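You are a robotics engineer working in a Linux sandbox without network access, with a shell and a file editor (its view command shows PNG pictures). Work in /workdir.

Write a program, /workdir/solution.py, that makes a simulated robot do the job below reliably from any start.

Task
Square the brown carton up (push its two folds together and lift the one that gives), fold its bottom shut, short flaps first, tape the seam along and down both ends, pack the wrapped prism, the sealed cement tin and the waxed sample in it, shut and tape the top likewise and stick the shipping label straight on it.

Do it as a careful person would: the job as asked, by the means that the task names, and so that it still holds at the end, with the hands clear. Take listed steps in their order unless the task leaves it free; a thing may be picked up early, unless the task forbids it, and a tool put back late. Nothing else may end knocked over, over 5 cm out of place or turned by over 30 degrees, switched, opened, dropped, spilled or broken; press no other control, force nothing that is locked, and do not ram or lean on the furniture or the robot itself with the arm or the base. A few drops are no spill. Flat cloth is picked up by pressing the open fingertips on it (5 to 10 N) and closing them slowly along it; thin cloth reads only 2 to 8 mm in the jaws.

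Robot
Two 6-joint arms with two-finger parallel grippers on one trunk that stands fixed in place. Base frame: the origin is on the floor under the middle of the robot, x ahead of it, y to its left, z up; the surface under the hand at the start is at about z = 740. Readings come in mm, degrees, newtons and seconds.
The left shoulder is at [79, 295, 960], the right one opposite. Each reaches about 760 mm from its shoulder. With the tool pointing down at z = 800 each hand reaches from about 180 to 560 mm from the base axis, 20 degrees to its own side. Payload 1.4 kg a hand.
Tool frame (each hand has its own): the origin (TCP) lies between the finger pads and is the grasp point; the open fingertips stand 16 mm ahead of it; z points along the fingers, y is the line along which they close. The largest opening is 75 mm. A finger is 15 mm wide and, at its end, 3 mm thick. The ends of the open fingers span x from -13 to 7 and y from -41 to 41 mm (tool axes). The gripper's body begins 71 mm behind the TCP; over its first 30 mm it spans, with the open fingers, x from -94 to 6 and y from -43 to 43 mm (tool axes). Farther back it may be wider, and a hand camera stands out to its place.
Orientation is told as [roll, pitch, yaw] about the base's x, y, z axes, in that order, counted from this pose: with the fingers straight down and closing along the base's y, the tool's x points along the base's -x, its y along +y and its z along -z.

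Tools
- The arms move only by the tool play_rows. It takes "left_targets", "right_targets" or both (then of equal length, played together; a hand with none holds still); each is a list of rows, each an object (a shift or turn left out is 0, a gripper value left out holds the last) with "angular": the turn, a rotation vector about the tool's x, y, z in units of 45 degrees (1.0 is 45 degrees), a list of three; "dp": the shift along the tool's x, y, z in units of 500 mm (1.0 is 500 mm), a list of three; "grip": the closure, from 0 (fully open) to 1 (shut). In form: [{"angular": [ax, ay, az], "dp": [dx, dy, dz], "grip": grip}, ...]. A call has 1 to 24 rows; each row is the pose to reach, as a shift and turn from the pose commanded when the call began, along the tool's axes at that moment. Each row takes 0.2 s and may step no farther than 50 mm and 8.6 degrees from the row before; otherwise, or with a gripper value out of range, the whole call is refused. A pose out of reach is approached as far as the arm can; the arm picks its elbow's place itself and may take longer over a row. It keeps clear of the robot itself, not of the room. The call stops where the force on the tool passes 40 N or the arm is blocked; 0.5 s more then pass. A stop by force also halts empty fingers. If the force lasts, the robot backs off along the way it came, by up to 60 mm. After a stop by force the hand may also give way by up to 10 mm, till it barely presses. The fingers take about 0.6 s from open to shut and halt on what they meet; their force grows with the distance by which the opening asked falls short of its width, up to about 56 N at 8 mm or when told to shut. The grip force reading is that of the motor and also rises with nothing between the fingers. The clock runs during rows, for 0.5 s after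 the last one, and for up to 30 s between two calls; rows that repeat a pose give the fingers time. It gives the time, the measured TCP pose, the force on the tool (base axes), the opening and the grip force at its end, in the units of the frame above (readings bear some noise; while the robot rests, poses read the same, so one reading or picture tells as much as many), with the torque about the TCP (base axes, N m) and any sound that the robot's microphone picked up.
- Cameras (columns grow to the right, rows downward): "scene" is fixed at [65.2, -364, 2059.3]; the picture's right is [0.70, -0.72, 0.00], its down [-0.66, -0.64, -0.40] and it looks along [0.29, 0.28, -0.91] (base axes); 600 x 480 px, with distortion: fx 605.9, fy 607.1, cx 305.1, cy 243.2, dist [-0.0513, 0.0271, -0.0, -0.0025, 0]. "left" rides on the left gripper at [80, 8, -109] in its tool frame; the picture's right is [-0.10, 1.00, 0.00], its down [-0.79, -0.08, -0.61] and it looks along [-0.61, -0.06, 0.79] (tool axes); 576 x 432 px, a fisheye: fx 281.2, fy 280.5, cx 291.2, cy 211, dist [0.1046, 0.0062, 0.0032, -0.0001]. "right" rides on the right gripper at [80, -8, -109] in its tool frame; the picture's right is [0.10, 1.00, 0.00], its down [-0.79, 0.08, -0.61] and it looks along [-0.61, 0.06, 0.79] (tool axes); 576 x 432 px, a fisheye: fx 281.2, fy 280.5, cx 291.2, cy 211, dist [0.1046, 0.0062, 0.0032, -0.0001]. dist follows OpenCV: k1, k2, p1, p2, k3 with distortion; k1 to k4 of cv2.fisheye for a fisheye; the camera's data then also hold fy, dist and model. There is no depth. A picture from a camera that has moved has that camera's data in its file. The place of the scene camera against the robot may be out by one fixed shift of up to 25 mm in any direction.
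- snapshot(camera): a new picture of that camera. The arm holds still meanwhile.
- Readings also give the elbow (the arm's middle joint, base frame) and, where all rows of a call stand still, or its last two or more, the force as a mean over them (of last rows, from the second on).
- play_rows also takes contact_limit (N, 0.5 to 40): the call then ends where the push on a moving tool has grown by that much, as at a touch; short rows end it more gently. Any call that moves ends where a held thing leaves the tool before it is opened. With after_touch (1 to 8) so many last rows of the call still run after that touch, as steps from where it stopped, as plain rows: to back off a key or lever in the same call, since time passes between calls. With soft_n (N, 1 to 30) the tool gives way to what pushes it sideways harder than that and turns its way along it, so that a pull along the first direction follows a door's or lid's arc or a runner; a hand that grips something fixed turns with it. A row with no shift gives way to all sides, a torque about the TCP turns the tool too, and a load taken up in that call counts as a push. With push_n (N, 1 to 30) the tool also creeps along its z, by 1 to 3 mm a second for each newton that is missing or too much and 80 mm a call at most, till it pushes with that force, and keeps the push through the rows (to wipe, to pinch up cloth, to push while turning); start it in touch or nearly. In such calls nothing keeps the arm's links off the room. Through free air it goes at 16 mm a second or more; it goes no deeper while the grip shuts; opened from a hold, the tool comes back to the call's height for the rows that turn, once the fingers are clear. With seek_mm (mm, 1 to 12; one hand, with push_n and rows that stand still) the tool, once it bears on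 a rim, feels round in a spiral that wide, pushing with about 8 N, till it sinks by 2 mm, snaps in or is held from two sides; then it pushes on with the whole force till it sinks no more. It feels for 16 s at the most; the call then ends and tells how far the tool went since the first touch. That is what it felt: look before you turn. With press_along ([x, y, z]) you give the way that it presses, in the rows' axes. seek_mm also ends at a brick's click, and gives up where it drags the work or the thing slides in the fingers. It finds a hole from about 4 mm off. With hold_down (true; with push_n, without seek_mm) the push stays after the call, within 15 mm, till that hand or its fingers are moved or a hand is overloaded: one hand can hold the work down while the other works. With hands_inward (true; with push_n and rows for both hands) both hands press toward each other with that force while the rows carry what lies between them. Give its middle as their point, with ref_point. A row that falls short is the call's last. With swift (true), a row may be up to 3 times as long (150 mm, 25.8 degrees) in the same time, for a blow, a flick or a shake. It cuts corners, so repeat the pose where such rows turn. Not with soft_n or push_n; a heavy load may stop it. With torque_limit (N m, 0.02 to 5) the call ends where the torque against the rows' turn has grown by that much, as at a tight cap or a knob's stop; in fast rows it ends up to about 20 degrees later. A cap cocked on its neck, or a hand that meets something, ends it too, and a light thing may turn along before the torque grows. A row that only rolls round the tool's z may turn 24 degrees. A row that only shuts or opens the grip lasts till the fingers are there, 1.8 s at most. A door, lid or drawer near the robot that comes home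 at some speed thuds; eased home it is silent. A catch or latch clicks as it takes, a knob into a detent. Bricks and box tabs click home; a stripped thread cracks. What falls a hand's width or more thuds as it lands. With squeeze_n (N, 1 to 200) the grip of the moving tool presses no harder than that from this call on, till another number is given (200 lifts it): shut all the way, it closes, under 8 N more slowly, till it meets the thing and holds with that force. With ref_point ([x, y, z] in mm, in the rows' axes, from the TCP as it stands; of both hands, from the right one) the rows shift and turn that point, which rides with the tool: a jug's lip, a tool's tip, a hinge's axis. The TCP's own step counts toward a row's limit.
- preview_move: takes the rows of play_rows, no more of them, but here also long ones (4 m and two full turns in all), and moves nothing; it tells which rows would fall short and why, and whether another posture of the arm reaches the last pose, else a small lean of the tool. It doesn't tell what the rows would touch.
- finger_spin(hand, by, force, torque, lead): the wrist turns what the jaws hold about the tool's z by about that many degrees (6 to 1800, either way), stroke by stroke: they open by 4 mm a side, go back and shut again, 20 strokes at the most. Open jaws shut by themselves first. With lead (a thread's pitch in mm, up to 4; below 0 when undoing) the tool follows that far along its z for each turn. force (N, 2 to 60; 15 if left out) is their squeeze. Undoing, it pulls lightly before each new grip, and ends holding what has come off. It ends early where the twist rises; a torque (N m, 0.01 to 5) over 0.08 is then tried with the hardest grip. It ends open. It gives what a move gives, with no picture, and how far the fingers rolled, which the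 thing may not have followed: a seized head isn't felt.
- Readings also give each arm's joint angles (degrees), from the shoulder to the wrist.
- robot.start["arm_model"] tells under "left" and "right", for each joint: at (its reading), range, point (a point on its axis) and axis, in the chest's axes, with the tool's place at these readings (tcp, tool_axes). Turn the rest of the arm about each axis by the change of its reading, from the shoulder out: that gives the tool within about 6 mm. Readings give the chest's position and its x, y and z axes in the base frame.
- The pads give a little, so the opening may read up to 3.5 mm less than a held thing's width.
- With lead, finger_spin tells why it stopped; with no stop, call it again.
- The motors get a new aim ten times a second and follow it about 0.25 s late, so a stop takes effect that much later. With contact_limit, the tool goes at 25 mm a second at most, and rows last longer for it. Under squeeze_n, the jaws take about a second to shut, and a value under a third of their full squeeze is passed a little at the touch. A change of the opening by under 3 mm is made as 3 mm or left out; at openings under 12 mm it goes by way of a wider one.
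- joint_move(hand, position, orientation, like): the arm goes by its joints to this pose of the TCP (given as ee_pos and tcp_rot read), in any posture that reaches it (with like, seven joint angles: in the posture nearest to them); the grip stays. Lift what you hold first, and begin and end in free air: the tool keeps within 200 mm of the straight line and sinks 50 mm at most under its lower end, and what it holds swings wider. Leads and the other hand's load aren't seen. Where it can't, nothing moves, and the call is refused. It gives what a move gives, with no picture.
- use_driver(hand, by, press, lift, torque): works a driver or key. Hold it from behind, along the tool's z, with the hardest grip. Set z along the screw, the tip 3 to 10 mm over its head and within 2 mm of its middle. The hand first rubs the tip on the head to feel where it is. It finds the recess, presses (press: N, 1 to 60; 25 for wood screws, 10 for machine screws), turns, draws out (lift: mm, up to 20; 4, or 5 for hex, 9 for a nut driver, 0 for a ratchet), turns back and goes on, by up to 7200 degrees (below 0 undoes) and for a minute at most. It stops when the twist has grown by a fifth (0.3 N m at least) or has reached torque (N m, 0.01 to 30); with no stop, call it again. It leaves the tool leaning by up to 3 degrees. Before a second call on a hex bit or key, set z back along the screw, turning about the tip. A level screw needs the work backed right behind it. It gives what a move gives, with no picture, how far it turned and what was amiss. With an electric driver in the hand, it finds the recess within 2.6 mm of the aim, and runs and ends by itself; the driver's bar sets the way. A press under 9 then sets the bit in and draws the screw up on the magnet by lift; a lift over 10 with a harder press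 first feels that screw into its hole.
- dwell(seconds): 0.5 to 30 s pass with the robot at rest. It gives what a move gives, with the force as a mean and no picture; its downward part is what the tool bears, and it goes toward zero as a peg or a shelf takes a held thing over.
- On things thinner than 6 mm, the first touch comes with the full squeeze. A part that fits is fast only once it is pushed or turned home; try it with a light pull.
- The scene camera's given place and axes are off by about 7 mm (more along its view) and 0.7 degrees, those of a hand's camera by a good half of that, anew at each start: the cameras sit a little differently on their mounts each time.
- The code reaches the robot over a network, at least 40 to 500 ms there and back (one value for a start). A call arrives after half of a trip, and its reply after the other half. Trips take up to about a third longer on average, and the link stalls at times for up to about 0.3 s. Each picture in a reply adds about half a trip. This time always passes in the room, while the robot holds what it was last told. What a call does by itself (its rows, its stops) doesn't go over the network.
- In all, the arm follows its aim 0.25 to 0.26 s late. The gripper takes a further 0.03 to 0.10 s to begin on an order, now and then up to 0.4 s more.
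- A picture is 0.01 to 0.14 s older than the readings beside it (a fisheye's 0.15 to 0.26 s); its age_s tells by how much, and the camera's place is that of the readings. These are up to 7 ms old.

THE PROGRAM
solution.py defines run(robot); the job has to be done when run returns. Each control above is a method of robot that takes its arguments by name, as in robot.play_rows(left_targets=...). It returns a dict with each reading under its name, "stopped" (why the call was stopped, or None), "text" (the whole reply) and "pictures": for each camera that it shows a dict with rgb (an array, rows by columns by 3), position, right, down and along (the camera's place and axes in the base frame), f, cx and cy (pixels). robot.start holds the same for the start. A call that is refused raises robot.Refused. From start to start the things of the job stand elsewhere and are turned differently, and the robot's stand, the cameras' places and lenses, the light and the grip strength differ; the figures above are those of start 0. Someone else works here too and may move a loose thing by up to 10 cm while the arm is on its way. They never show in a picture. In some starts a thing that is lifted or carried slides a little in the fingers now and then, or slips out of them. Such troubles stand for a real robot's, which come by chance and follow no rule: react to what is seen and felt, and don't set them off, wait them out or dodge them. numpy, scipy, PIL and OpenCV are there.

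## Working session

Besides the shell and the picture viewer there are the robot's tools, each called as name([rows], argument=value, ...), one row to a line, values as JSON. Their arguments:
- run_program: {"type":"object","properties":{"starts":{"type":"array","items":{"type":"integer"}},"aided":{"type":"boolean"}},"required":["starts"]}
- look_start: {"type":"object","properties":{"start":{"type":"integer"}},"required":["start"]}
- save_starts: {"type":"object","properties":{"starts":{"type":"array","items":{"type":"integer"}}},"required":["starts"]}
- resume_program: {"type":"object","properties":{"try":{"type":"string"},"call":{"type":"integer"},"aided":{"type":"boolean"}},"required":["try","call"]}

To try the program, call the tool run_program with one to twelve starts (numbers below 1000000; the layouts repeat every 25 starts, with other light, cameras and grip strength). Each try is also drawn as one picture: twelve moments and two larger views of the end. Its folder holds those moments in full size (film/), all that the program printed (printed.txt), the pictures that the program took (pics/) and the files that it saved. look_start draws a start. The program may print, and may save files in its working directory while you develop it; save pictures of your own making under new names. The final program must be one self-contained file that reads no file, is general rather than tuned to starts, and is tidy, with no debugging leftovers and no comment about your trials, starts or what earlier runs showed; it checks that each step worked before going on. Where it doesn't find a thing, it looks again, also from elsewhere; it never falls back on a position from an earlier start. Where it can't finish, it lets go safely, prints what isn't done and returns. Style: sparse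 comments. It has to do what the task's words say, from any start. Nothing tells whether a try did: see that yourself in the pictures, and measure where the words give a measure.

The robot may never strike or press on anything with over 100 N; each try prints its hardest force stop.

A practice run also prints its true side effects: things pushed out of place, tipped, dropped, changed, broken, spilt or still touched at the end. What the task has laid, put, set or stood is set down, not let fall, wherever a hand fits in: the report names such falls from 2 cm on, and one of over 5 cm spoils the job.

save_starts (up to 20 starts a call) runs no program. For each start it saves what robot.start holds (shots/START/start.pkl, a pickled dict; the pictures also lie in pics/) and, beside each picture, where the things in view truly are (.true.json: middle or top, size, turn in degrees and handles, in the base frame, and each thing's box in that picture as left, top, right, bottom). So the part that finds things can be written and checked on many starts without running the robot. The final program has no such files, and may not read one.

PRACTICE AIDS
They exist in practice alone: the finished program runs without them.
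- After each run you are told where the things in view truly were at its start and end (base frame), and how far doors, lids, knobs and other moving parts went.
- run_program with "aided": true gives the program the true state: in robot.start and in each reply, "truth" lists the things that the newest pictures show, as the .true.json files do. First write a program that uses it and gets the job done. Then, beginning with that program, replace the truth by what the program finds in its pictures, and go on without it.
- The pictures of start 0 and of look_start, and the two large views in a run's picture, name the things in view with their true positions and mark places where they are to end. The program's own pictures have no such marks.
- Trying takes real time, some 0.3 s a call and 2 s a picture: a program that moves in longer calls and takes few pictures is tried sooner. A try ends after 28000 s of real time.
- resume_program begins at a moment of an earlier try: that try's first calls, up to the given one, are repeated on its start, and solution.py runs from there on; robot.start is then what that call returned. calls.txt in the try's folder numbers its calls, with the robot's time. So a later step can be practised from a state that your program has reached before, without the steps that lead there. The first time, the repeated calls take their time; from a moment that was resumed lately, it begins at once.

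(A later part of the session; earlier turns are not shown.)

```bash
cd /workdir && ls && wc -l src/* exp/lib.py dev.py && cat mk.sh show.sh py.sh
```

```text
__pycache__
crop.py
dev.py
dry.py
exp
mk.sh
mont.py
pics
py.sh
runs
shots
show.sh
solution.py
src
start0
v
  189 src/10_geom.py
   66 src/20_cam.py
   79 src/30_space.py
  346 src/40_rig.py
   66 src/45_choice.py
  166 src/50_sight.py
  270 src/60_work.py
  158 exp/lib.py
   38 dev.py
 1378 total
#!/bin/bash
# mk.sh experiment.py [mark.json] -> solution.py (dev build)
cd /workdir
cat src/[1-8]*.py exp/lib.py > solution.py
[ -n "$2" ] && python3 -c "import json,sys;print('SAVED='+repr(json.load(open('$2'))))" >> solution.py
cat $1 >> solution.py; python3 -m py_compile solution.py
#!/bin/bash
# show.sh [cols] [scale] : montage of the latest run's pictures + log
R=$(ls -d /workdir/runs/* | sort -V | tail -1); echo $R
cut -c1-${W:-230} $R/log.txt | tail -${N:-60}
F=$(ls $R/pics/*.png | grep -v /000_ | grep "${G:-png}" | tail -${K:-12})
[ -n "$F" ] && python3 /workdir/mont.py /workdir/v/a.png ${1:-4} ${2:-0.7} $F
#!/bin/bash
cd /workdir; PYTHONPATH=$PYTHONPATH:/workdir OMP_NUM_THREADS=1 OPENBLAS_NUM_THREADS=1 python3 "$@"
```

```bash
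cd /workdir && cat src/10_geom.py src/20_cam.py src/30_space.py
```

```text
import functools
import math
import re

import cv2
import numpy as np
from scipy.optimize import least_squares
from scipy.spatial.transform import Rotation

HANDS = ("left", "right")
SIDE = {"left": -1.0, "right": 1.0}
TABLE = 740.0
UP = np.array([0.0, 0.0, 1.0])
DOWN_AXES = np.diag([-1.0, 1.0, -1.0])
LEVEL_AXES = np.array([[0.0, 0, 1], [0, 1, 0], [-1, 0, 0]])
JOINT_LOW = np.array([-148.0, -88, 15, -88, 2, -118])
JOINT_HIGH = np.array([173.0, 118, 175, 88, 178, 118])
UPPER_ARM, FOREARM, FORE_BEND = 264.0, math.hypot(245, 60), math.degrees(math.atan2(60, 245))
WRIST_LINK = 74.0
TCP_FROM_WRIST = np.array([44.0, 0.0, 166.3])


def vec(*a):
    return np.array(a, float)


def unit(v):
    v = np.asarray(v, float)
    return v / np.linalg.norm(v)


def norm(v):
    return float(np.linalg.norm(v))


def sind(a):
    return math.sin(math.radians(a))


def cosd(a):
    return math.cos(math.radians(a))


def atan2d(y, x):
    return math.degrees(math.atan2(y, x))


def wrap(a, period=360.0):
    return (a + period / 2) % period - period / 2


def rx(a):
    c, s = cosd(a), sind(a)
    return np.array([[1, 0, 0], [0, c, -s], [0, s, c]])


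def ry(a):
    c, s = cosd(a), sind(a)
    return np.array([[c, 0, s], [0, 1, 0], [-s, 0, c]])


def rz(a):
    c, s = cosd(a), sind(a)
    return np.array([[c, -s, 0], [s, c, 0], [0, 0, 1]])


def rotvec(r):
    return cv2.Rodrigues(np.radians(np.asarray(r, float)))[0]


def rotlog(R):
    return Rotation.from_matrix(R).as_rotvec(degrees=True)


def pose(p=(0, 0, 0), R=None):
    T = np.eye(4)
    T[:3, 3] = p
    if R is not None:
        T[:3, :3] = R
    return T


def inv(T):
    return pose(-T[:3, :3].T @ T[:3, 3], T[:3, :3].T)


def apply(T, pts):
    return np.asarray(pts, float) @ T[:3, :3].T + T[:3, 3]


def shifted(T, d):
    return pose(T[:3, 3] + d, T[:3, :3])


def turned(T, R, about):
    about = np.asarray(about, float)
    return pose(about + R @ (T[:3, 3] - about), R @ T[:3, :3])


def axes(z, x=None, y=None):
    """Rotation whose z is given and whose x (or y) lies nearest to the given one."""
    z = unit(z)
    if x is None:
        x = np.cross(y, z)
    x = unit(np.asarray(x, float) - z * np.dot(x, z))
    return np.column_stack([x, np.cross(z, x), z])


def place(point, R, at=(0, 0, 0)):
    """Pose with axes R that brings its own point `at` to `point`."""
    return pose(np.asarray(point, float) - R @ np.asarray(at, float), R)


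def blend(A, B, t):
    R = A[:3, :3] @ rotvec(t * rotlog(A[:3, :3].T @ B[:3, :3]))
    return pose(A[:3, 3] + t * (B[:3, 3] - A[:3, 3]), R)


def gap(A, B):
    return norm(A[:3, 3] - B[:3, 3]), norm(rotlog(A[:3, :3].T @ B[:3, :3]))


def arm_base(hand):
    return vec(60, -300 * SIDE[hand], 960)


def arm_chain(hand, q):
    """Shoulder, elbow, wrist pitch point, wrist centre and the TCP's pose."""
    s = SIDE[hand]
    Y = rz(s * q[0])
    shoulder = arm_base(hand) + Y @ vec(20, 0, 0)
    elbow = shoulder + Y @ ry(q[1]) @ vec(0, 0, UPPER_ARM)
    pitch = elbow + Y @ ry(q[1] + q[2] - 90) @ vec(245, 0, 60)
    P = Y @ ry(q[1] + q[2] + q[3] - 90)
    wrist = pitch + P[:, 0] * WRIST_LINK
    R = P @ rz(-s * (q[4] - 90)) @ rx(s * q[5]) @ LEVEL_AXES
    return shoulder, elbow, pitch, wrist, pose(wrist + R @ TCP_FROM_WRIST, R)


def fk(hand, q):
    return arm_chain(hand, q)[4]


def ik(hand, T):
    """Joint angles for a pose, and the degrees to spare at the nearest limit (below 0: out of reach)."""
    s = SIDE[hand]
    R = T[:3, :3]
    w = T[:3, 3] - R @ TCP_FROM_WRIST - arm_base(hand)
    yaw = atan2d(w[1], w[0])
    M = rz(-yaw) @ R @ LEVEL_AXES.T
    swing = math.degrees(math.asin(max(-1.0, min(1.0, M[1, 0]))))
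    pitch = wrap(atan2d(-M[2, 0], M[0, 0]) - 45) + 45
    roll = atan2d(-M[1, 2], M[1, 1])
    r = math.hypot(w[0], w[1]) - 20 - WRIST_LINK * cosd(pitch)
    z = w[2] + WRIST_LINK * sind(pitch)
    d = math.hypot(r, z)
    c = (d * d - UPPER_ARM ** 2 - FOREARM ** 2) / (2 * UPPER_ARM * FOREARM)
    bend = math.degrees(math.acos(max(-1.0, min(1.0, c))))
    lean = atan2d(r, z) - atan2d(FOREARM * sind(bend), UPPER_ARM + FOREARM * cosd(bend))
    elbow = bend + FORE_BEND
    q = vec(s * yaw, lean, elbow, pitch + 90 - lean - elbow, 90 - s * swing, s * roll)
    spare = min((q - JOINT_LOW).min(), (JOINT_HIGH - q).min())
    if c > 1:
        spare = min(spare, UPPER_ARM + FOREARM - d - 1)
    return q, spare


def read_pose(reply, hand):
    r = reply[hand + "_tcp_rot"]
    return pose(reply[hand + "_ee_pos"], rz(r[2]) @ ry(r[1]) @ rx(r[0]) @ DOWN_AXES)


def read_joints(reply, hand):
    return np.delete(np.array(reply[hand + "_joint angles"], float), 2)


def told_angles(R):
    return Rotation.from_matrix(R @ DOWN_AXES).as_euler("xyz", degrees=True)


def jacobian(hand, q):
    """Motion of the TCP (m, rad) for a radian of each joint."""
    shoulder, elbow, pitch, wrist, T = arm_chain(hand, q)
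    s = SIDE[hand]
    across = rz(s * q[0])[:, 1]
    over = np.cross(wrist - pitch, across) / WRIST_LINK
    points = np.array([arm_base(hand), shoulder, elbow, pitch, wrist, wrist])
    turns = np.array([s * UP, across, across, across, -s * over, s * T[:3, 2]])
    return np.vstack([np.cross(turns, T[:3, 3] - points).T / 1000, turns.T])


class View:
    """One picture with its camera."""

    def __init__(self, pic):
        self.rgb = np.ascontiguousarray(pic["rgb"])
        R = np.column_stack([pic["right"], pic["down"], pic["along"]])
        self.told = pose(pic["position"], Rotation.from_matrix(R).as_matrix())
        self.T = self.told.copy()
        self.f = vec(pic["f"], pic.get("fy", pic["f"]))
        self.c = vec(pic["cx"], pic["cy"])
        self.k = np.zeros(5)
        self.k[:len(pic.get("dist", []))] = pic.get("dist", [])
        self.fisheye = pic.get("model") == "fisheye"
        self.h, self.w = self.rgb.shape[:2]

    def project(self, pts, T=None):
        T = self.T if T is None else T
        p = (np.asarray(pts, float) - T[:3, 3]) @ T[:3, :3]
        x, y, z = p[..., 0], p[..., 1], p[..., 2]
        k = self.k
        if self.fisheye:
            r = np.hypot(x, y) + 1e-9
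            t = np.arctan2(r, z)
            t2 = t * t
            s = t * (1 + t2 * (k[0] + t2 * (k[1] + t2 * (k[2] + t2 * k[3])))) / r
            return np.stack([x * s, y * s], -1) * self.f + self.c
        z = np.maximum(z, 1.0)
        x, y = x / z, y / z
        r2 = np.minimum(x * x + y * y, 2.0)
        s = 1 + r2 * (k[0] + r2 * (k[1] + r2 * k[4]))
        u = x * s + 2 * k[2] * x * y + k[3] * (r2 + 2 * x * x)
        v = y * s + k[2] * (r2 + 2 * y * y) + 2 * k[3] * x * y
        return np.stack([u, v], -1) * self.f + self.c

    def rays(self, px):
        d = ((np.asarray(px, float) - self.c) / self.f).reshape(-1, 1, 2)
        if self.fisheye:
            d = d[:, 0]
            r = np.hypot(d[:, 0], d[:, 1]) + 1e-9
            t, k = r.copy(), self.k
            for _ in range(12):
                t2 = t * t
                t = 0.5 * t + 0.5 * r / (1 + t2 * (k[0] + t2 * (k[1] + t2 * (k[2] + t2 * k[3]))))
            v = np.column_stack([d * (np.sin(t) / r)[:, None], np.cos(t)])
        else:
            v = np.column_stack([cv2.undistortPoints(d, np.eye(3), self.k)[:, 0], np.ones(len(d))])
            v /= np.linalg.norm(v, axis=1)[:, None]
        return (v @ self.T[:3, :3].T).reshape(np.shape(px)[:-1] + (3,))

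    def on_level(self, px, z):
        v, o = self.rays(px), self.T[:3, 3]
        return o + v * ((z - o[2]) / np.minimum(v[..., 2], -1e-3))[..., None]

    def inside(self, px, margin=0):
        px = np.asarray(px)
        return ((px[..., 0] >= margin) & (px[..., 0] <= self.w - 1 - margin)
                & (px[..., 1] >= margin) & (px[..., 1] <= self.h - 1 - margin))

    def sample(self, px, image=None):
        px = np.asarray(px, np.float32)
        flat = px.reshape(-1, px.shape[-2], 2)
        image = self.rgb if image is None else image
        out = cv2.remap(image, flat, None, cv2.INTER_LINEAR)
        return out.reshape(px.shape[:-1] + image.shape[2:])


# Finger cross-sections in tool axes: z, x from, x to, thickness.
FINGER = [(16, -11, 5, 3), (6, -14, 7, 5), (-6, -19, 7, 9), (-20, -28, 8, 14), (-33, -41, 9, 20),
          (-45, -58, 11, 26), (-55, -80, 13, 33), (-66, -80, 14, 33)]
TIP = vec(-3, 0, 16)
CAMERA_AT = {h: vec(80, -8 * SIDE[h], -109) for h in HANDS}


@functools.lru_cache(maxsize=None)
def hand_balls(hand, opening):
    """Balls (x, y, z, radius) that cover a gripper, in tool axes."""
    balls = []
    for z, x0, x1, thick in FINGER:
        for side in (-1, 1):
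            for x in np.linspace(x0, x1, 2 + int((x1 - x0) / 25)):
                balls.append((x, side * opening / 2, z, 0))
                balls.append((x, side * (opening / 2 + thick * (1 if x > -50 else 0.5)), z, 0))
    balls += [(x, y, -76, 7) for x in (-87, -65, -44, -22, -1) for y in (-38, -13, 13, 38)]
    balls += [(-80, y, -95, 13) for y in (-12, 12)]
    balls += [(-44, 0, z, 31) for z in (-105, -125, -145, -166, -180)]
    balls += [(x, CAMERA_AT[hand][1], -120, 8) for x in (-5, 15, 35, 55)]
    balls.append((*(CAMERA_AT[hand] + vec(6, 0, -8)), 20))
    return np.array(balls, float)


def arm_balls(hand, q):
    """Balls that cover the wrist and the links, in the base frame."""
    shoulder, elbow, pitch, wrist, _ = arm_chain(hand, q)
    across = rz(SIDE[hand] * q[0])[:, 1]
    ahead = (wrist - pitch) / WRIST_LINK
    over = np.cross(ahead, across)
    balls = [(*(wrist + over * 45), 34), (*(wrist + over * 65), 32), (*(wrist + over * 45 - ahead * 35), 34)]
    balls += [(*(pitch + across * s), 36) for s in (-14, 14)]
    crook = elbow + ry_about(across, q[1] + q[2] - 90) @ UP * 60
    balls += [(*(crook + (pitch - crook) * t), 34) for t in np.linspace(0, 0.86, 7)]
    balls += [(*(shoulder + (elbow - shoulder) * t), 44) for t in (0.5, 0.75, 1.0)]
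    return np.array(balls)


def ry_about(axis, angle):
    return rotvec(axis * angle)


class Box:
    def __init__(self, T, low, high, name=""):
        low, high = np.asarray(low, float), np.asarray(high, float)
        self.R, self.mid, self.half = T[:3, :3], apply(T, (low + high) / 2), np.abs(high - low) / 2
        self.name = name

    def distance(self, pts):
        d = np.abs((pts - self.mid) @ self.R) - self.half
        return np.linalg.norm(np.maximum(d, 0), axis=-1) + np.minimum(d.max(-1), 0)


class Drum:
    def __init__(self, xy, radius, top, name=""):
        self.xy, self.radius, self.top, self.name = np.asarray(xy, float)[:2], radius, top, name

    def distance(self, pts):
        a = np.linalg.norm(pts[..., :2] - self.xy, axis=-1) - self.radius
        b = pts[..., 2] - self.top
        return np.hypot(np.maximum(a, 0), np.maximum(b, 0)) + np.minimum(np.maximum(a, b), 0)


class Balls:
    def __init__(self, balls, name=""):
        self.balls, self.name = balls, name

    def distance(self, pts):
        return (np.linalg.norm(pts[..., None, :] - self.balls[:, :3], axis=-1) - self.balls[:, 3]).min(-1)


def moved(T, balls):
    return np.column_stack([apply(T, balls[:, :3]), balls[:, 3]])


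def room(balls, things):
    return min([float((t.distance(balls[:, :3]) - balls[:, 3]).min()) for t in things] + [999.0])
```

```bash
cd /workdir && cat src/40_rig.py src/45_choice.py
```

```text
class Trouble(Exception):
    pass


# Per joint: how far friction holds it behind its command, its droop, its play (degrees), its stiffness (N m / rad).
FRICTION = vec(0.38, 1.05, 0.95, 1.28, 1.12, 0.87)
DROOP = vec(0, 0.22, 0.2, 0.05, 0, 0)
PLAY = vec(0.17, 0.06, 0.03, 0.05, 0.08, 0.08)
STIFFNESS = vec(80, 80, 80, 10, 10, 10)
USUAL_POSTURE = vec(5, 15, 95, 70, 90, 0)
TRUNK = [Box(pose(), (-200, -400, 0), (125, 400, 900), "trunk"), Drum((-20, 0), 60, 1700, "mast")]
TABLE_TOP = Box(pose(), (0, -2000, 0), (2000, 2000, TABLE), "table")


def friction(q):
    return FRICTION + vec(0, 0.9 * sind(q[1]), 0, 0, 0, 0)


def between(A, B, mm=30.0, deg=5.0):
    d, a = gap(A, B)
    n = max(1, math.ceil(max(d / mm, a / deg)))
    return [blend(A, B, (k + 1) / n) for k in range(n)]


def through(poses, mm=30.0, deg=5.0):
    return [T for A, B in zip(poses, poses[1:]) for T in between(A, B, mm, deg)]


class Arm:
    """State of one arm. Poses are true ones; `error` (joint offsets, base, camera mount) maps readings to them."""

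    def __init__(self, hand, reply):
        self.hand = hand
        self.set_error(np.zeros(18))
        self.lean = np.zeros(6)
        self.read(reply)
        self.command = self.q.copy()
        self.aim = self.q.copy()
        self.sure = False
        self.load = None
        self.weight = None

    def set_error(self, error):
        self.error = error
        base = arm_base(self.hand)
        drift = (fk(self.hand, USUAL_POSTURE + error[:6]) - fk(self.hand, USUAL_POSTURE))[:3, 3]
        self.base = pose(base - drift + error[6:9], rotvec(error[9:12])) @ pose(-base)
        self.unbase = inv(self.base)
        self.mount = pose(error[12:15], rotvec(error[15:18]))

    def read(self, reply):
        h = self.hand
        self.told = read_pose(reply, h)
        self.q = read_joints(reply, h)
        finer = ik(h, self.told)[0]
        if np.abs(finer - self.q).max() < 0.4:
            self.q = finer
        self.force = np.array(reply.get(h + "_mean force", reply[h + "_force"]), float)
        self.moment = np.array(reply[h + "_moment"], float)
        self.opening = reply[h + "_opening"]

    def at(self, q):
        return self.base @ fk(self.hand, q + self.error[:6])

    def solve(self, T):
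        q, spare = ik(self.hand, self.unbase @ T)
        q = q - self.error[:6]
        return q, min(spare if q[2] < 20 else 99, (q - JOINT_LOW).min(), (JOINT_HIGH - q).min())

    @property
    def now(self):
        return self.at(self.q - PLAY * self.lean)

    @property
    def goal(self):
        return self.at(self.aim)

    def balls(self, q=None, opening=None, load=True):
        q = self.q if q is None else q
        tool = hand_balls(self.hand, round(self.opening if opening is None else opening))
        if load and self.load is not None:
            tool = np.vstack([tool, self.load])
        return np.vstack([moved(self.at(q), tool), moved(self.base, arm_balls(self.hand, q + self.error[:6]))])

    def bulk(self, q=None, opening=None):
        """A coarse cover, as an obstacle for the other arm."""
        q = self.q if q is None else q
        half = (self.opening if opening is None else opening) / 2
        fingers = np.array([(x, s * (half + y), z, r) for s in (-1, 1) for x, y, z, r in
                            ((-4, 0, 4, 13), (-10, 4, -20, 19), (-12, 12, -50, 27), (-50, 8, -55, 27))])
        rest = self.balls(q, opening)
        return Balls(np.vstack([moved(self.at(q), fingers), rest[rest[:, 3] > 0]]), self.hand + " arm")


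class Rig:
    def __init__(self, robot):
        self.robot = robot
        self.arm = {h: Arm(h, robot.start) for h in HANDS}
        self.scene_error = pose()
        self.rng = np.random.default_rng(0)

    def call(self, name, **args):
        reply = getattr(self.robot, name)(**args)
        dev_reply(self, name, reply)  # dev
        if "left_ee_pos" in reply:
            for arm in self.arm.values():
                arm.read(reply)
        return reply

    def other(self, hand):
        return self.arm["left" if hand == "right" else "right"]

    def look(self, camera):
        view = View(self.call("snapshot", camera=camera)["pictures"][camera])
        view.camera = camera
        view.joints = {h: a.q - PLAY * a.lean for h, a in self.arm.items()}
        view.openings = {h: a.opening for h, a in self.arm.items()}
        if camera in HANDS:
            view.mount = inv(self.arm[camera].told) @ view.told
        self.aim_view(view)
        dev_view(self, view)  # dev
        return view

    def aim_view(self, view):
        if view.camera in HANDS:
            arm = self.arm[view.camera]
            view.T = arm.at(view.joints[view.camera]) @ view.mount @ arm.mount
        else:
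            view.T = view.told @ self.scene_error

    def resync(self, hand):
        """Makes the commanded pose known again; needs free air."""
        arm = self.arm[hand]
        if arm.sure:
            return
        q = np.clip(arm.q, JOINT_LOW + 1, JOINT_HIGH - 1)
        T = fk(hand, q)
        try:
            self.call("joint_move", hand=hand, position=T[:3, 3].tolist(),
                      orientation=told_angles(T[:3, :3]).tolist(), like=np.insert(q, 2, 0).tolist())
        except self.robot.Refused as why:
            log("resync refused", why); DEV["n"] += 1  # dev
            return
        arm.command, arm.aim, arm.lean, arm.sure = q, arm.q.copy(), np.zeros(6), True

    def commands(self, arm, joints, pushes, lean):
        """Commands that lead the joints by their friction and by the give under load."""
        out, last = [], arm.aim
        for q, push in zip(joints, pushes):
            lean = np.clip(lean + (q - last) / 0.15, -1, 1)
            last = q
            wrench = np.zeros(6)
            wrench[:len(push)] = push
            if arm.weight is not None:
                lift = UP * arm.weight[0]
                wrench += np.r_[lift, np.cross(fk(arm.hand, q)[:3, :3] @ arm.weight[1] / 1000, lift)]
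            give = np.degrees(jacobian(arm.hand, q).T @ wrench / STIFFNESS) if wrench.any() else 0.0
            out.append((np.clip(q + lean * friction(q) - DROOP + give, JOINT_LOW + 0.5, JOINT_HIGH - 0.5), q, lean))
        return out

    def run(self, paths, grip=None, push=None, rest=1, **options):
        """Plays poses (or joint angles) for one or both hands. Returns why it stopped, or None."""
        count = max(len(p) for p in paths.values()) + rest

        def padded(items):
            return list(items) + [items[-1]] * (count - len(items))

        plans, grips = {}, {}
        for h, path in paths.items():
            arm = self.arm[h]
            joints = [np.clip(p if np.ndim(p) == 1 else arm.solve(p)[0], JOINT_LOW, JOINT_HIGH) for p in path]
            dev_reach(arm, path)  # dev
            force = (push or {}).get(h, np.zeros(3))
            plans[h] = self.commands(arm, padded(joints), padded(force if isinstance(force, list) else [force]), arm.lean)
            value = (grip or {}).get(h)
            grips[h] = padded(value if isinstance(value, list) else [value])
        steps, last = [], {h: self.arm[h].command for h in paths}
        for k in range(count):
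            gaps = [gap(fk(h, last[h]), fk(h, plans[h][k][0])) for h in paths]
            n = max(1, math.ceil(max(max(d / 46, a / 7.9) for d, a in gaps)))
            for i in range(1, n + 1):
                steps.append({h: (last[h] + (plans[h][k][0] - last[h]) * i / n, *plans[h][k][1:], grips[h][k])
                              for h in paths})
            last = {h: plans[h][k][0] for h in paths}
        size = math.ceil(len(steps) / math.ceil(len(steps) / 24))
        size = DEV.get("chunk") or size  # dev
        while steps:
            stopped, done = self.play(steps[:size], options)
            if DEV.get("chunk"): DEV["trace"](self)  # dev
            if stopped and ("left the tool" not in stopped or any(self.arm[h].load is not None for h in paths)):
                return stopped
            steps = steps[done:]
        return None

    def play(self, steps, options):
        args = {}
        for h in steps[0]:
            origin, rows = inv(fk(h, self.arm[h].command)), []
            for step in steps:
                D = origin @ fk(h, step[h][0])
                rows.append({"dp": (D[:3, 3] / 500).tolist(), "angular": (rotlog(D[:3, :3]) / 45).tolist()})
                if step[h][3] is not None:
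                    rows[-1]["grip"] = float(step[h][3])
            args[h + "_targets"] = rows
        reply = self.call("play_rows", **args, **options)
        row = re.search(r"in row (\d+)", reply["stopped"] or "")
        for h in steps[0]:
            arm = self.arm[h]
            if reply["stopped"]:
                track = [arm.command] + [step[h][0] for step in steps]
                track = [a + (b - a) * t for a, b in zip(track, track[1:]) for t in np.linspace(0, 1, 9)]
                arm.sure = "now the measured one" in reply["text"]
                arm.command = arm.q.copy() if arm.sure else min(track, key=lambda q: norm(fk(h, q)[:3, 3] - arm.told[:3, 3]))
                arm.aim, arm.lean = arm.q.copy(), np.zeros(6)
            else:
                arm.command, arm.aim, arm.lean = steps[-1][h][:3]
        dev_moved(self, list(steps[0]), reply)  # dev
        return reply["stopped"], max(1, int(row[1]) - 1) if row else len(steps)

    def go(self, hand, *poses, mm=30.0, deg=5.0, grip=None, push=None, **options):
        path = through([self.arm[hand].goal, *poses], mm, deg)
        return self.run({hand: path}, {hand: grip}, None if push is None else {hand: push}, **options)

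    def go_both(self, left, right, mm=30.0, deg=5.0, **options):
        ends = {"left": left, "right": right}
        n = max(len(between(self.arm[h].goal, ends[h], mm, deg)) for h in HANDS)
        return self.run({h: [blend(self.arm[h].goal, ends[h], (k + 1) / n) for k in range(n)] for h in HANDS}, **options)

    def trim(self, *hands, within=3.5, tries=2):
        """Nudges the joints that friction has left off their aim."""
        for _ in range(tries):
            step = {}
            for arm in (self.arm[h] for h in hands):
                if gap(arm.now, arm.goal)[0] > within:
                    miss, lead = arm.aim - arm.q + PLAY * arm.lean, arm.command - arm.q
                    way, off = np.sign(miss), np.abs(miss) > np.where(miss * arm.lean > 0, 0.1, 0.35)
                    command = arm.q + miss + way * np.maximum(way * lead, 0.85 * friction(arm.q) - way * DROOP)
                    step[arm.hand] = (np.where(off, command, arm.command), arm.aim, np.where(off, way, arm.lean), None)
            if not step:
                return
            self.play([step] * 2, {})

    def grip(self, hand, opening, squeeze=None, push=None):
        options = {} if squeeze is None else {"squeeze_n": squeeze}
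        return self.run({hand: [self.arm[hand].aim]}, {hand: 1 - opening / 75}, push and {hand: vec(*push)}, 2, **options)

    def plan(self, hand, end, things, margin=20.0, opening=None):
        """A way for the joints from the present aim to `end` that keeps clear of the things."""
        arm = self.arm[hand]
        things = list(things) + TRUNK + [TABLE_TOP, self.other(hand).bulk()]
        ends = [arm.aim, end]

        def rooms(q):
            balls = arm.balls(q, opening)
            return np.array([room(balls, [t]) for t in things])

        tips = [arm.at(q) for q in ends]
        slack = [np.minimum(rooms(q) - 1.5, margin) for q in ends]

        def free(q):
            T = arm.at(q)
            need = np.full(len(things), margin)
            for tip, near in zip(tips, slack):
                need = np.minimum(need, near + 0.25 * norm(T[:3, 3] - tip[:3, 3]))
            return self.unfolded(hand, q) and (rooms(q) >= need).all()

        def clear(a, b):
            n = math.ceil(reach_of(b - a) / 14)
            order = sorted(range(1, n + 1), key=lambda k: -(k & -k))
            return all(free(a + (b - a) * k / n) for k in order)

        if clear(*ends):
            return ends
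        trees = [[(ends[0], None)], [(ends[1], None)]]
        low = np.maximum(np.minimum(*ends) - vec(30, 45, 40, 45, 35, 35), JOINT_LOW + 3)
        high = np.minimum(np.maximum(*ends) + vec(25, 15, 35, 35, 35, 35), JOINT_HIGH - 3)

        def grow(tree, target, limit):
            node = min(tree, key=lambda n: reach_of(n[0] - target))
            for _ in range(limit):
                far = reach_of(target - node[0])
                q = target if far < 60 else node[0] + (target - node[0]) * 60 / far
                if not clear(node[0], q):
                    break
                node = (q, node)
                tree.append(node)
                if far < 60:
                    return node, True
            return node, False

        for turn in range(900):
            side = turn % 2
            target = self.rng.uniform(low, high)
            if turn < 8:
                T = tips[side]
                target, spare = arm.solve(shifted(T, [UP * 90, -T[:3, 2] * 90, UP * 160, UP * 70 - T[:3, 2] * 110][turn // 2]))
                if spare < 1:
                    continue
            a, _ = grow(trees[side], target, 4)
            b, met = grow(trees[1 - side], a[0], 40)
            if met:
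                break
        else:
            return None
        halves = []
        for node in ((a, b) if side == 0 else (b, a)):
            halves.append([])
            while node is not None:
                halves[-1].append(node[0])
                node = node[1]
        way = halves[0][::-1] + halves[1][1:]
        for _ in range(40):
            i, j = sorted(self.rng.integers(0, len(way), 2))
            if j > i + 1 and clear(way[i], way[j]):
                way[i + 1:j] = []
        return way

    @staticmethod
    def unfolded(hand, q):
        """Whether the hand and its camera stay clear of their own arm."""
        shoulder, elbow, pitch, _, T = arm_chain(hand, q)
        links = np.array([a + (b - a) * t for a, b in ((shoulder - UP * 60, elbow), (elbow, pitch)) for t in (0, 0.2, 0.4, 0.6, 0.8)])
        ends = apply(T, [CAMERA_AT[hand], TIP])
        return np.linalg.norm(links[:, None] - ends, axis=-1).min() > 105

    def travel(self, hand, target, things, margin=20.0, opening=None, speed=1.0, rest=1):
        arm = self.arm[hand]
        end = target if np.ndim(target) == 1 else arm.solve(target)[0]
        widest = max(arm.opening, opening or 0)
        way = self.plan(hand, end, things, margin, widest) or self.plan(hand, end, things, margin / 3, widest)
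        if way is None:
            raise Trouble(f"no free way for the {hand} hand")
        path = []
        for a, b in zip(way, way[1:]):
            d, turn = np.sum([gap(fk(hand, a + (b - a) * t), fk(hand, a + (b - a) * (t + 0.25))) for t in (0, 0.25, 0.5, 0.75)], 0)
            n = max(1, math.ceil(max(d / 40, turn / 7, np.abs(b - a).max() / 8) / speed))
            path += [a + (b - a) * (k + 1) / n for k in range(n)] + [b]
        grip = None if opening is None else {hand: 1 - opening / 75}
        return self.run({hand: path[:-1]}, grip, rest=rest)


def reach_of(dq):
    """Roughly how far (mm) a change of the joints moves the hand."""
    return norm(dq * vec(9, 9, 7, 4.5, 3.3, 2.2))


def strain(q, spare):
    """How awkward a posture is: near a limit, stretched out, or with the wrist's axes in line."""
    return max(0, 10 - spare) ** 2 / 4 + max(0, 62 - q[2]) ** 2 / 40 + max(0, abs(q[4] - 90) - 58) ** 2 / 20


def rank(rig, hand, options, things, opening, count=1, clear=15.0, least=2.0):
    """The best of the options (cost, poses, value). A pose may come with things of its own, which it may touch."""
    arm, ranked = rig.arm[hand], []
    for cost, steps, value in options:
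        steps = [step if isinstance(step, tuple) else (step, []) for step in steps]
        joints, worst = [], 0.0
        for T, _ in steps:
            q, spare = arm.solve(T)
            if spare < 2 or (joints and np.abs(q - joints[-1]).max() > 75):
                break
            joints.append(q)
            worst = max(worst, strain(q, spare))
        else:
            ranked.append((cost + worst, len(ranked), joints, steps, value))
    best = []
    for cost, _, joints, steps, value in sorted(ranked):
        if len(best) == count and cost >= best[-1][0]:
            break
        tight = clear
        for q, (T, touched) in zip(joints, steps):
            balls = arm.balls(q, opening)
            relief = np.maximum(0, clear + 2 - 0.13 * np.linalg.norm((balls[:, :3] - apply(T, TIP)) @ T[:3, ::2], axis=1))
            tight = min(tight, room(balls, list(things) + TRUNK), room(balls - np.outer(relief, (0, 0, 0, 1)), touched + [TABLE_TOP]))
            if tight < least or not rig.unfolded(hand, q):
                break
        else:
            best = sorted(best + [(cost + (clear - tight) ** 2 / 4, value, joints)], key=lambda b: b[0])[:count]
    return best


def choose(rig, hand, options, things, opening, **margins):
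    return (rank(rig, hand, options, things, opening, **margins) or [(math.inf, None)])[0][:2]


def choose_pair(rig, options, things, openings):
    """The best options for both hands at once: they have to keep clear of each other, too."""
    found = [[(cost, value, [rig.arm[h].bulk(q, openings[h]) for q in joints])
              for cost, value, joints in rank(rig, h, options(h), things, openings[h], 12)] for h in HANDS]
    best = (math.inf, None)
    for a in found[0]:
        for b in found[1]:
            if a[0] + b[0] < best[0]:
                tight = min(room(one.balls, [other]) for one, other in zip(a[2], b[2]))
                cost = a[0] + b[0] + max(0, 25 - tight) ** 2 / 20
                if tight > 0 and cost < best[0]:
                    best = (cost, {"left": a[1], "right": b[1]})
    return best


def tip_on(point, R, toward, opening=0.0):
    """Pose whose fingertips' middle lies over `point`, their foremost corner in the plane there."""
    lead = np.abs(toward @ R[:, :2]) @ (8, opening / 2 + 3)
    return place(point - toward * lead, R, TIP)


def leaning(rng, direction, most, least=0.0):
    """A random tool orientation within so many degrees of a direction."""
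    slant = math.sqrt(rng.uniform(least ** 2, most ** 2))
    return axes(direction, x=(0.3, 0.5, 0.7)) @ rz(rng.uniform(0, 360)) @ ry(slant) @ rz(rng.uniform(0, 360))
```

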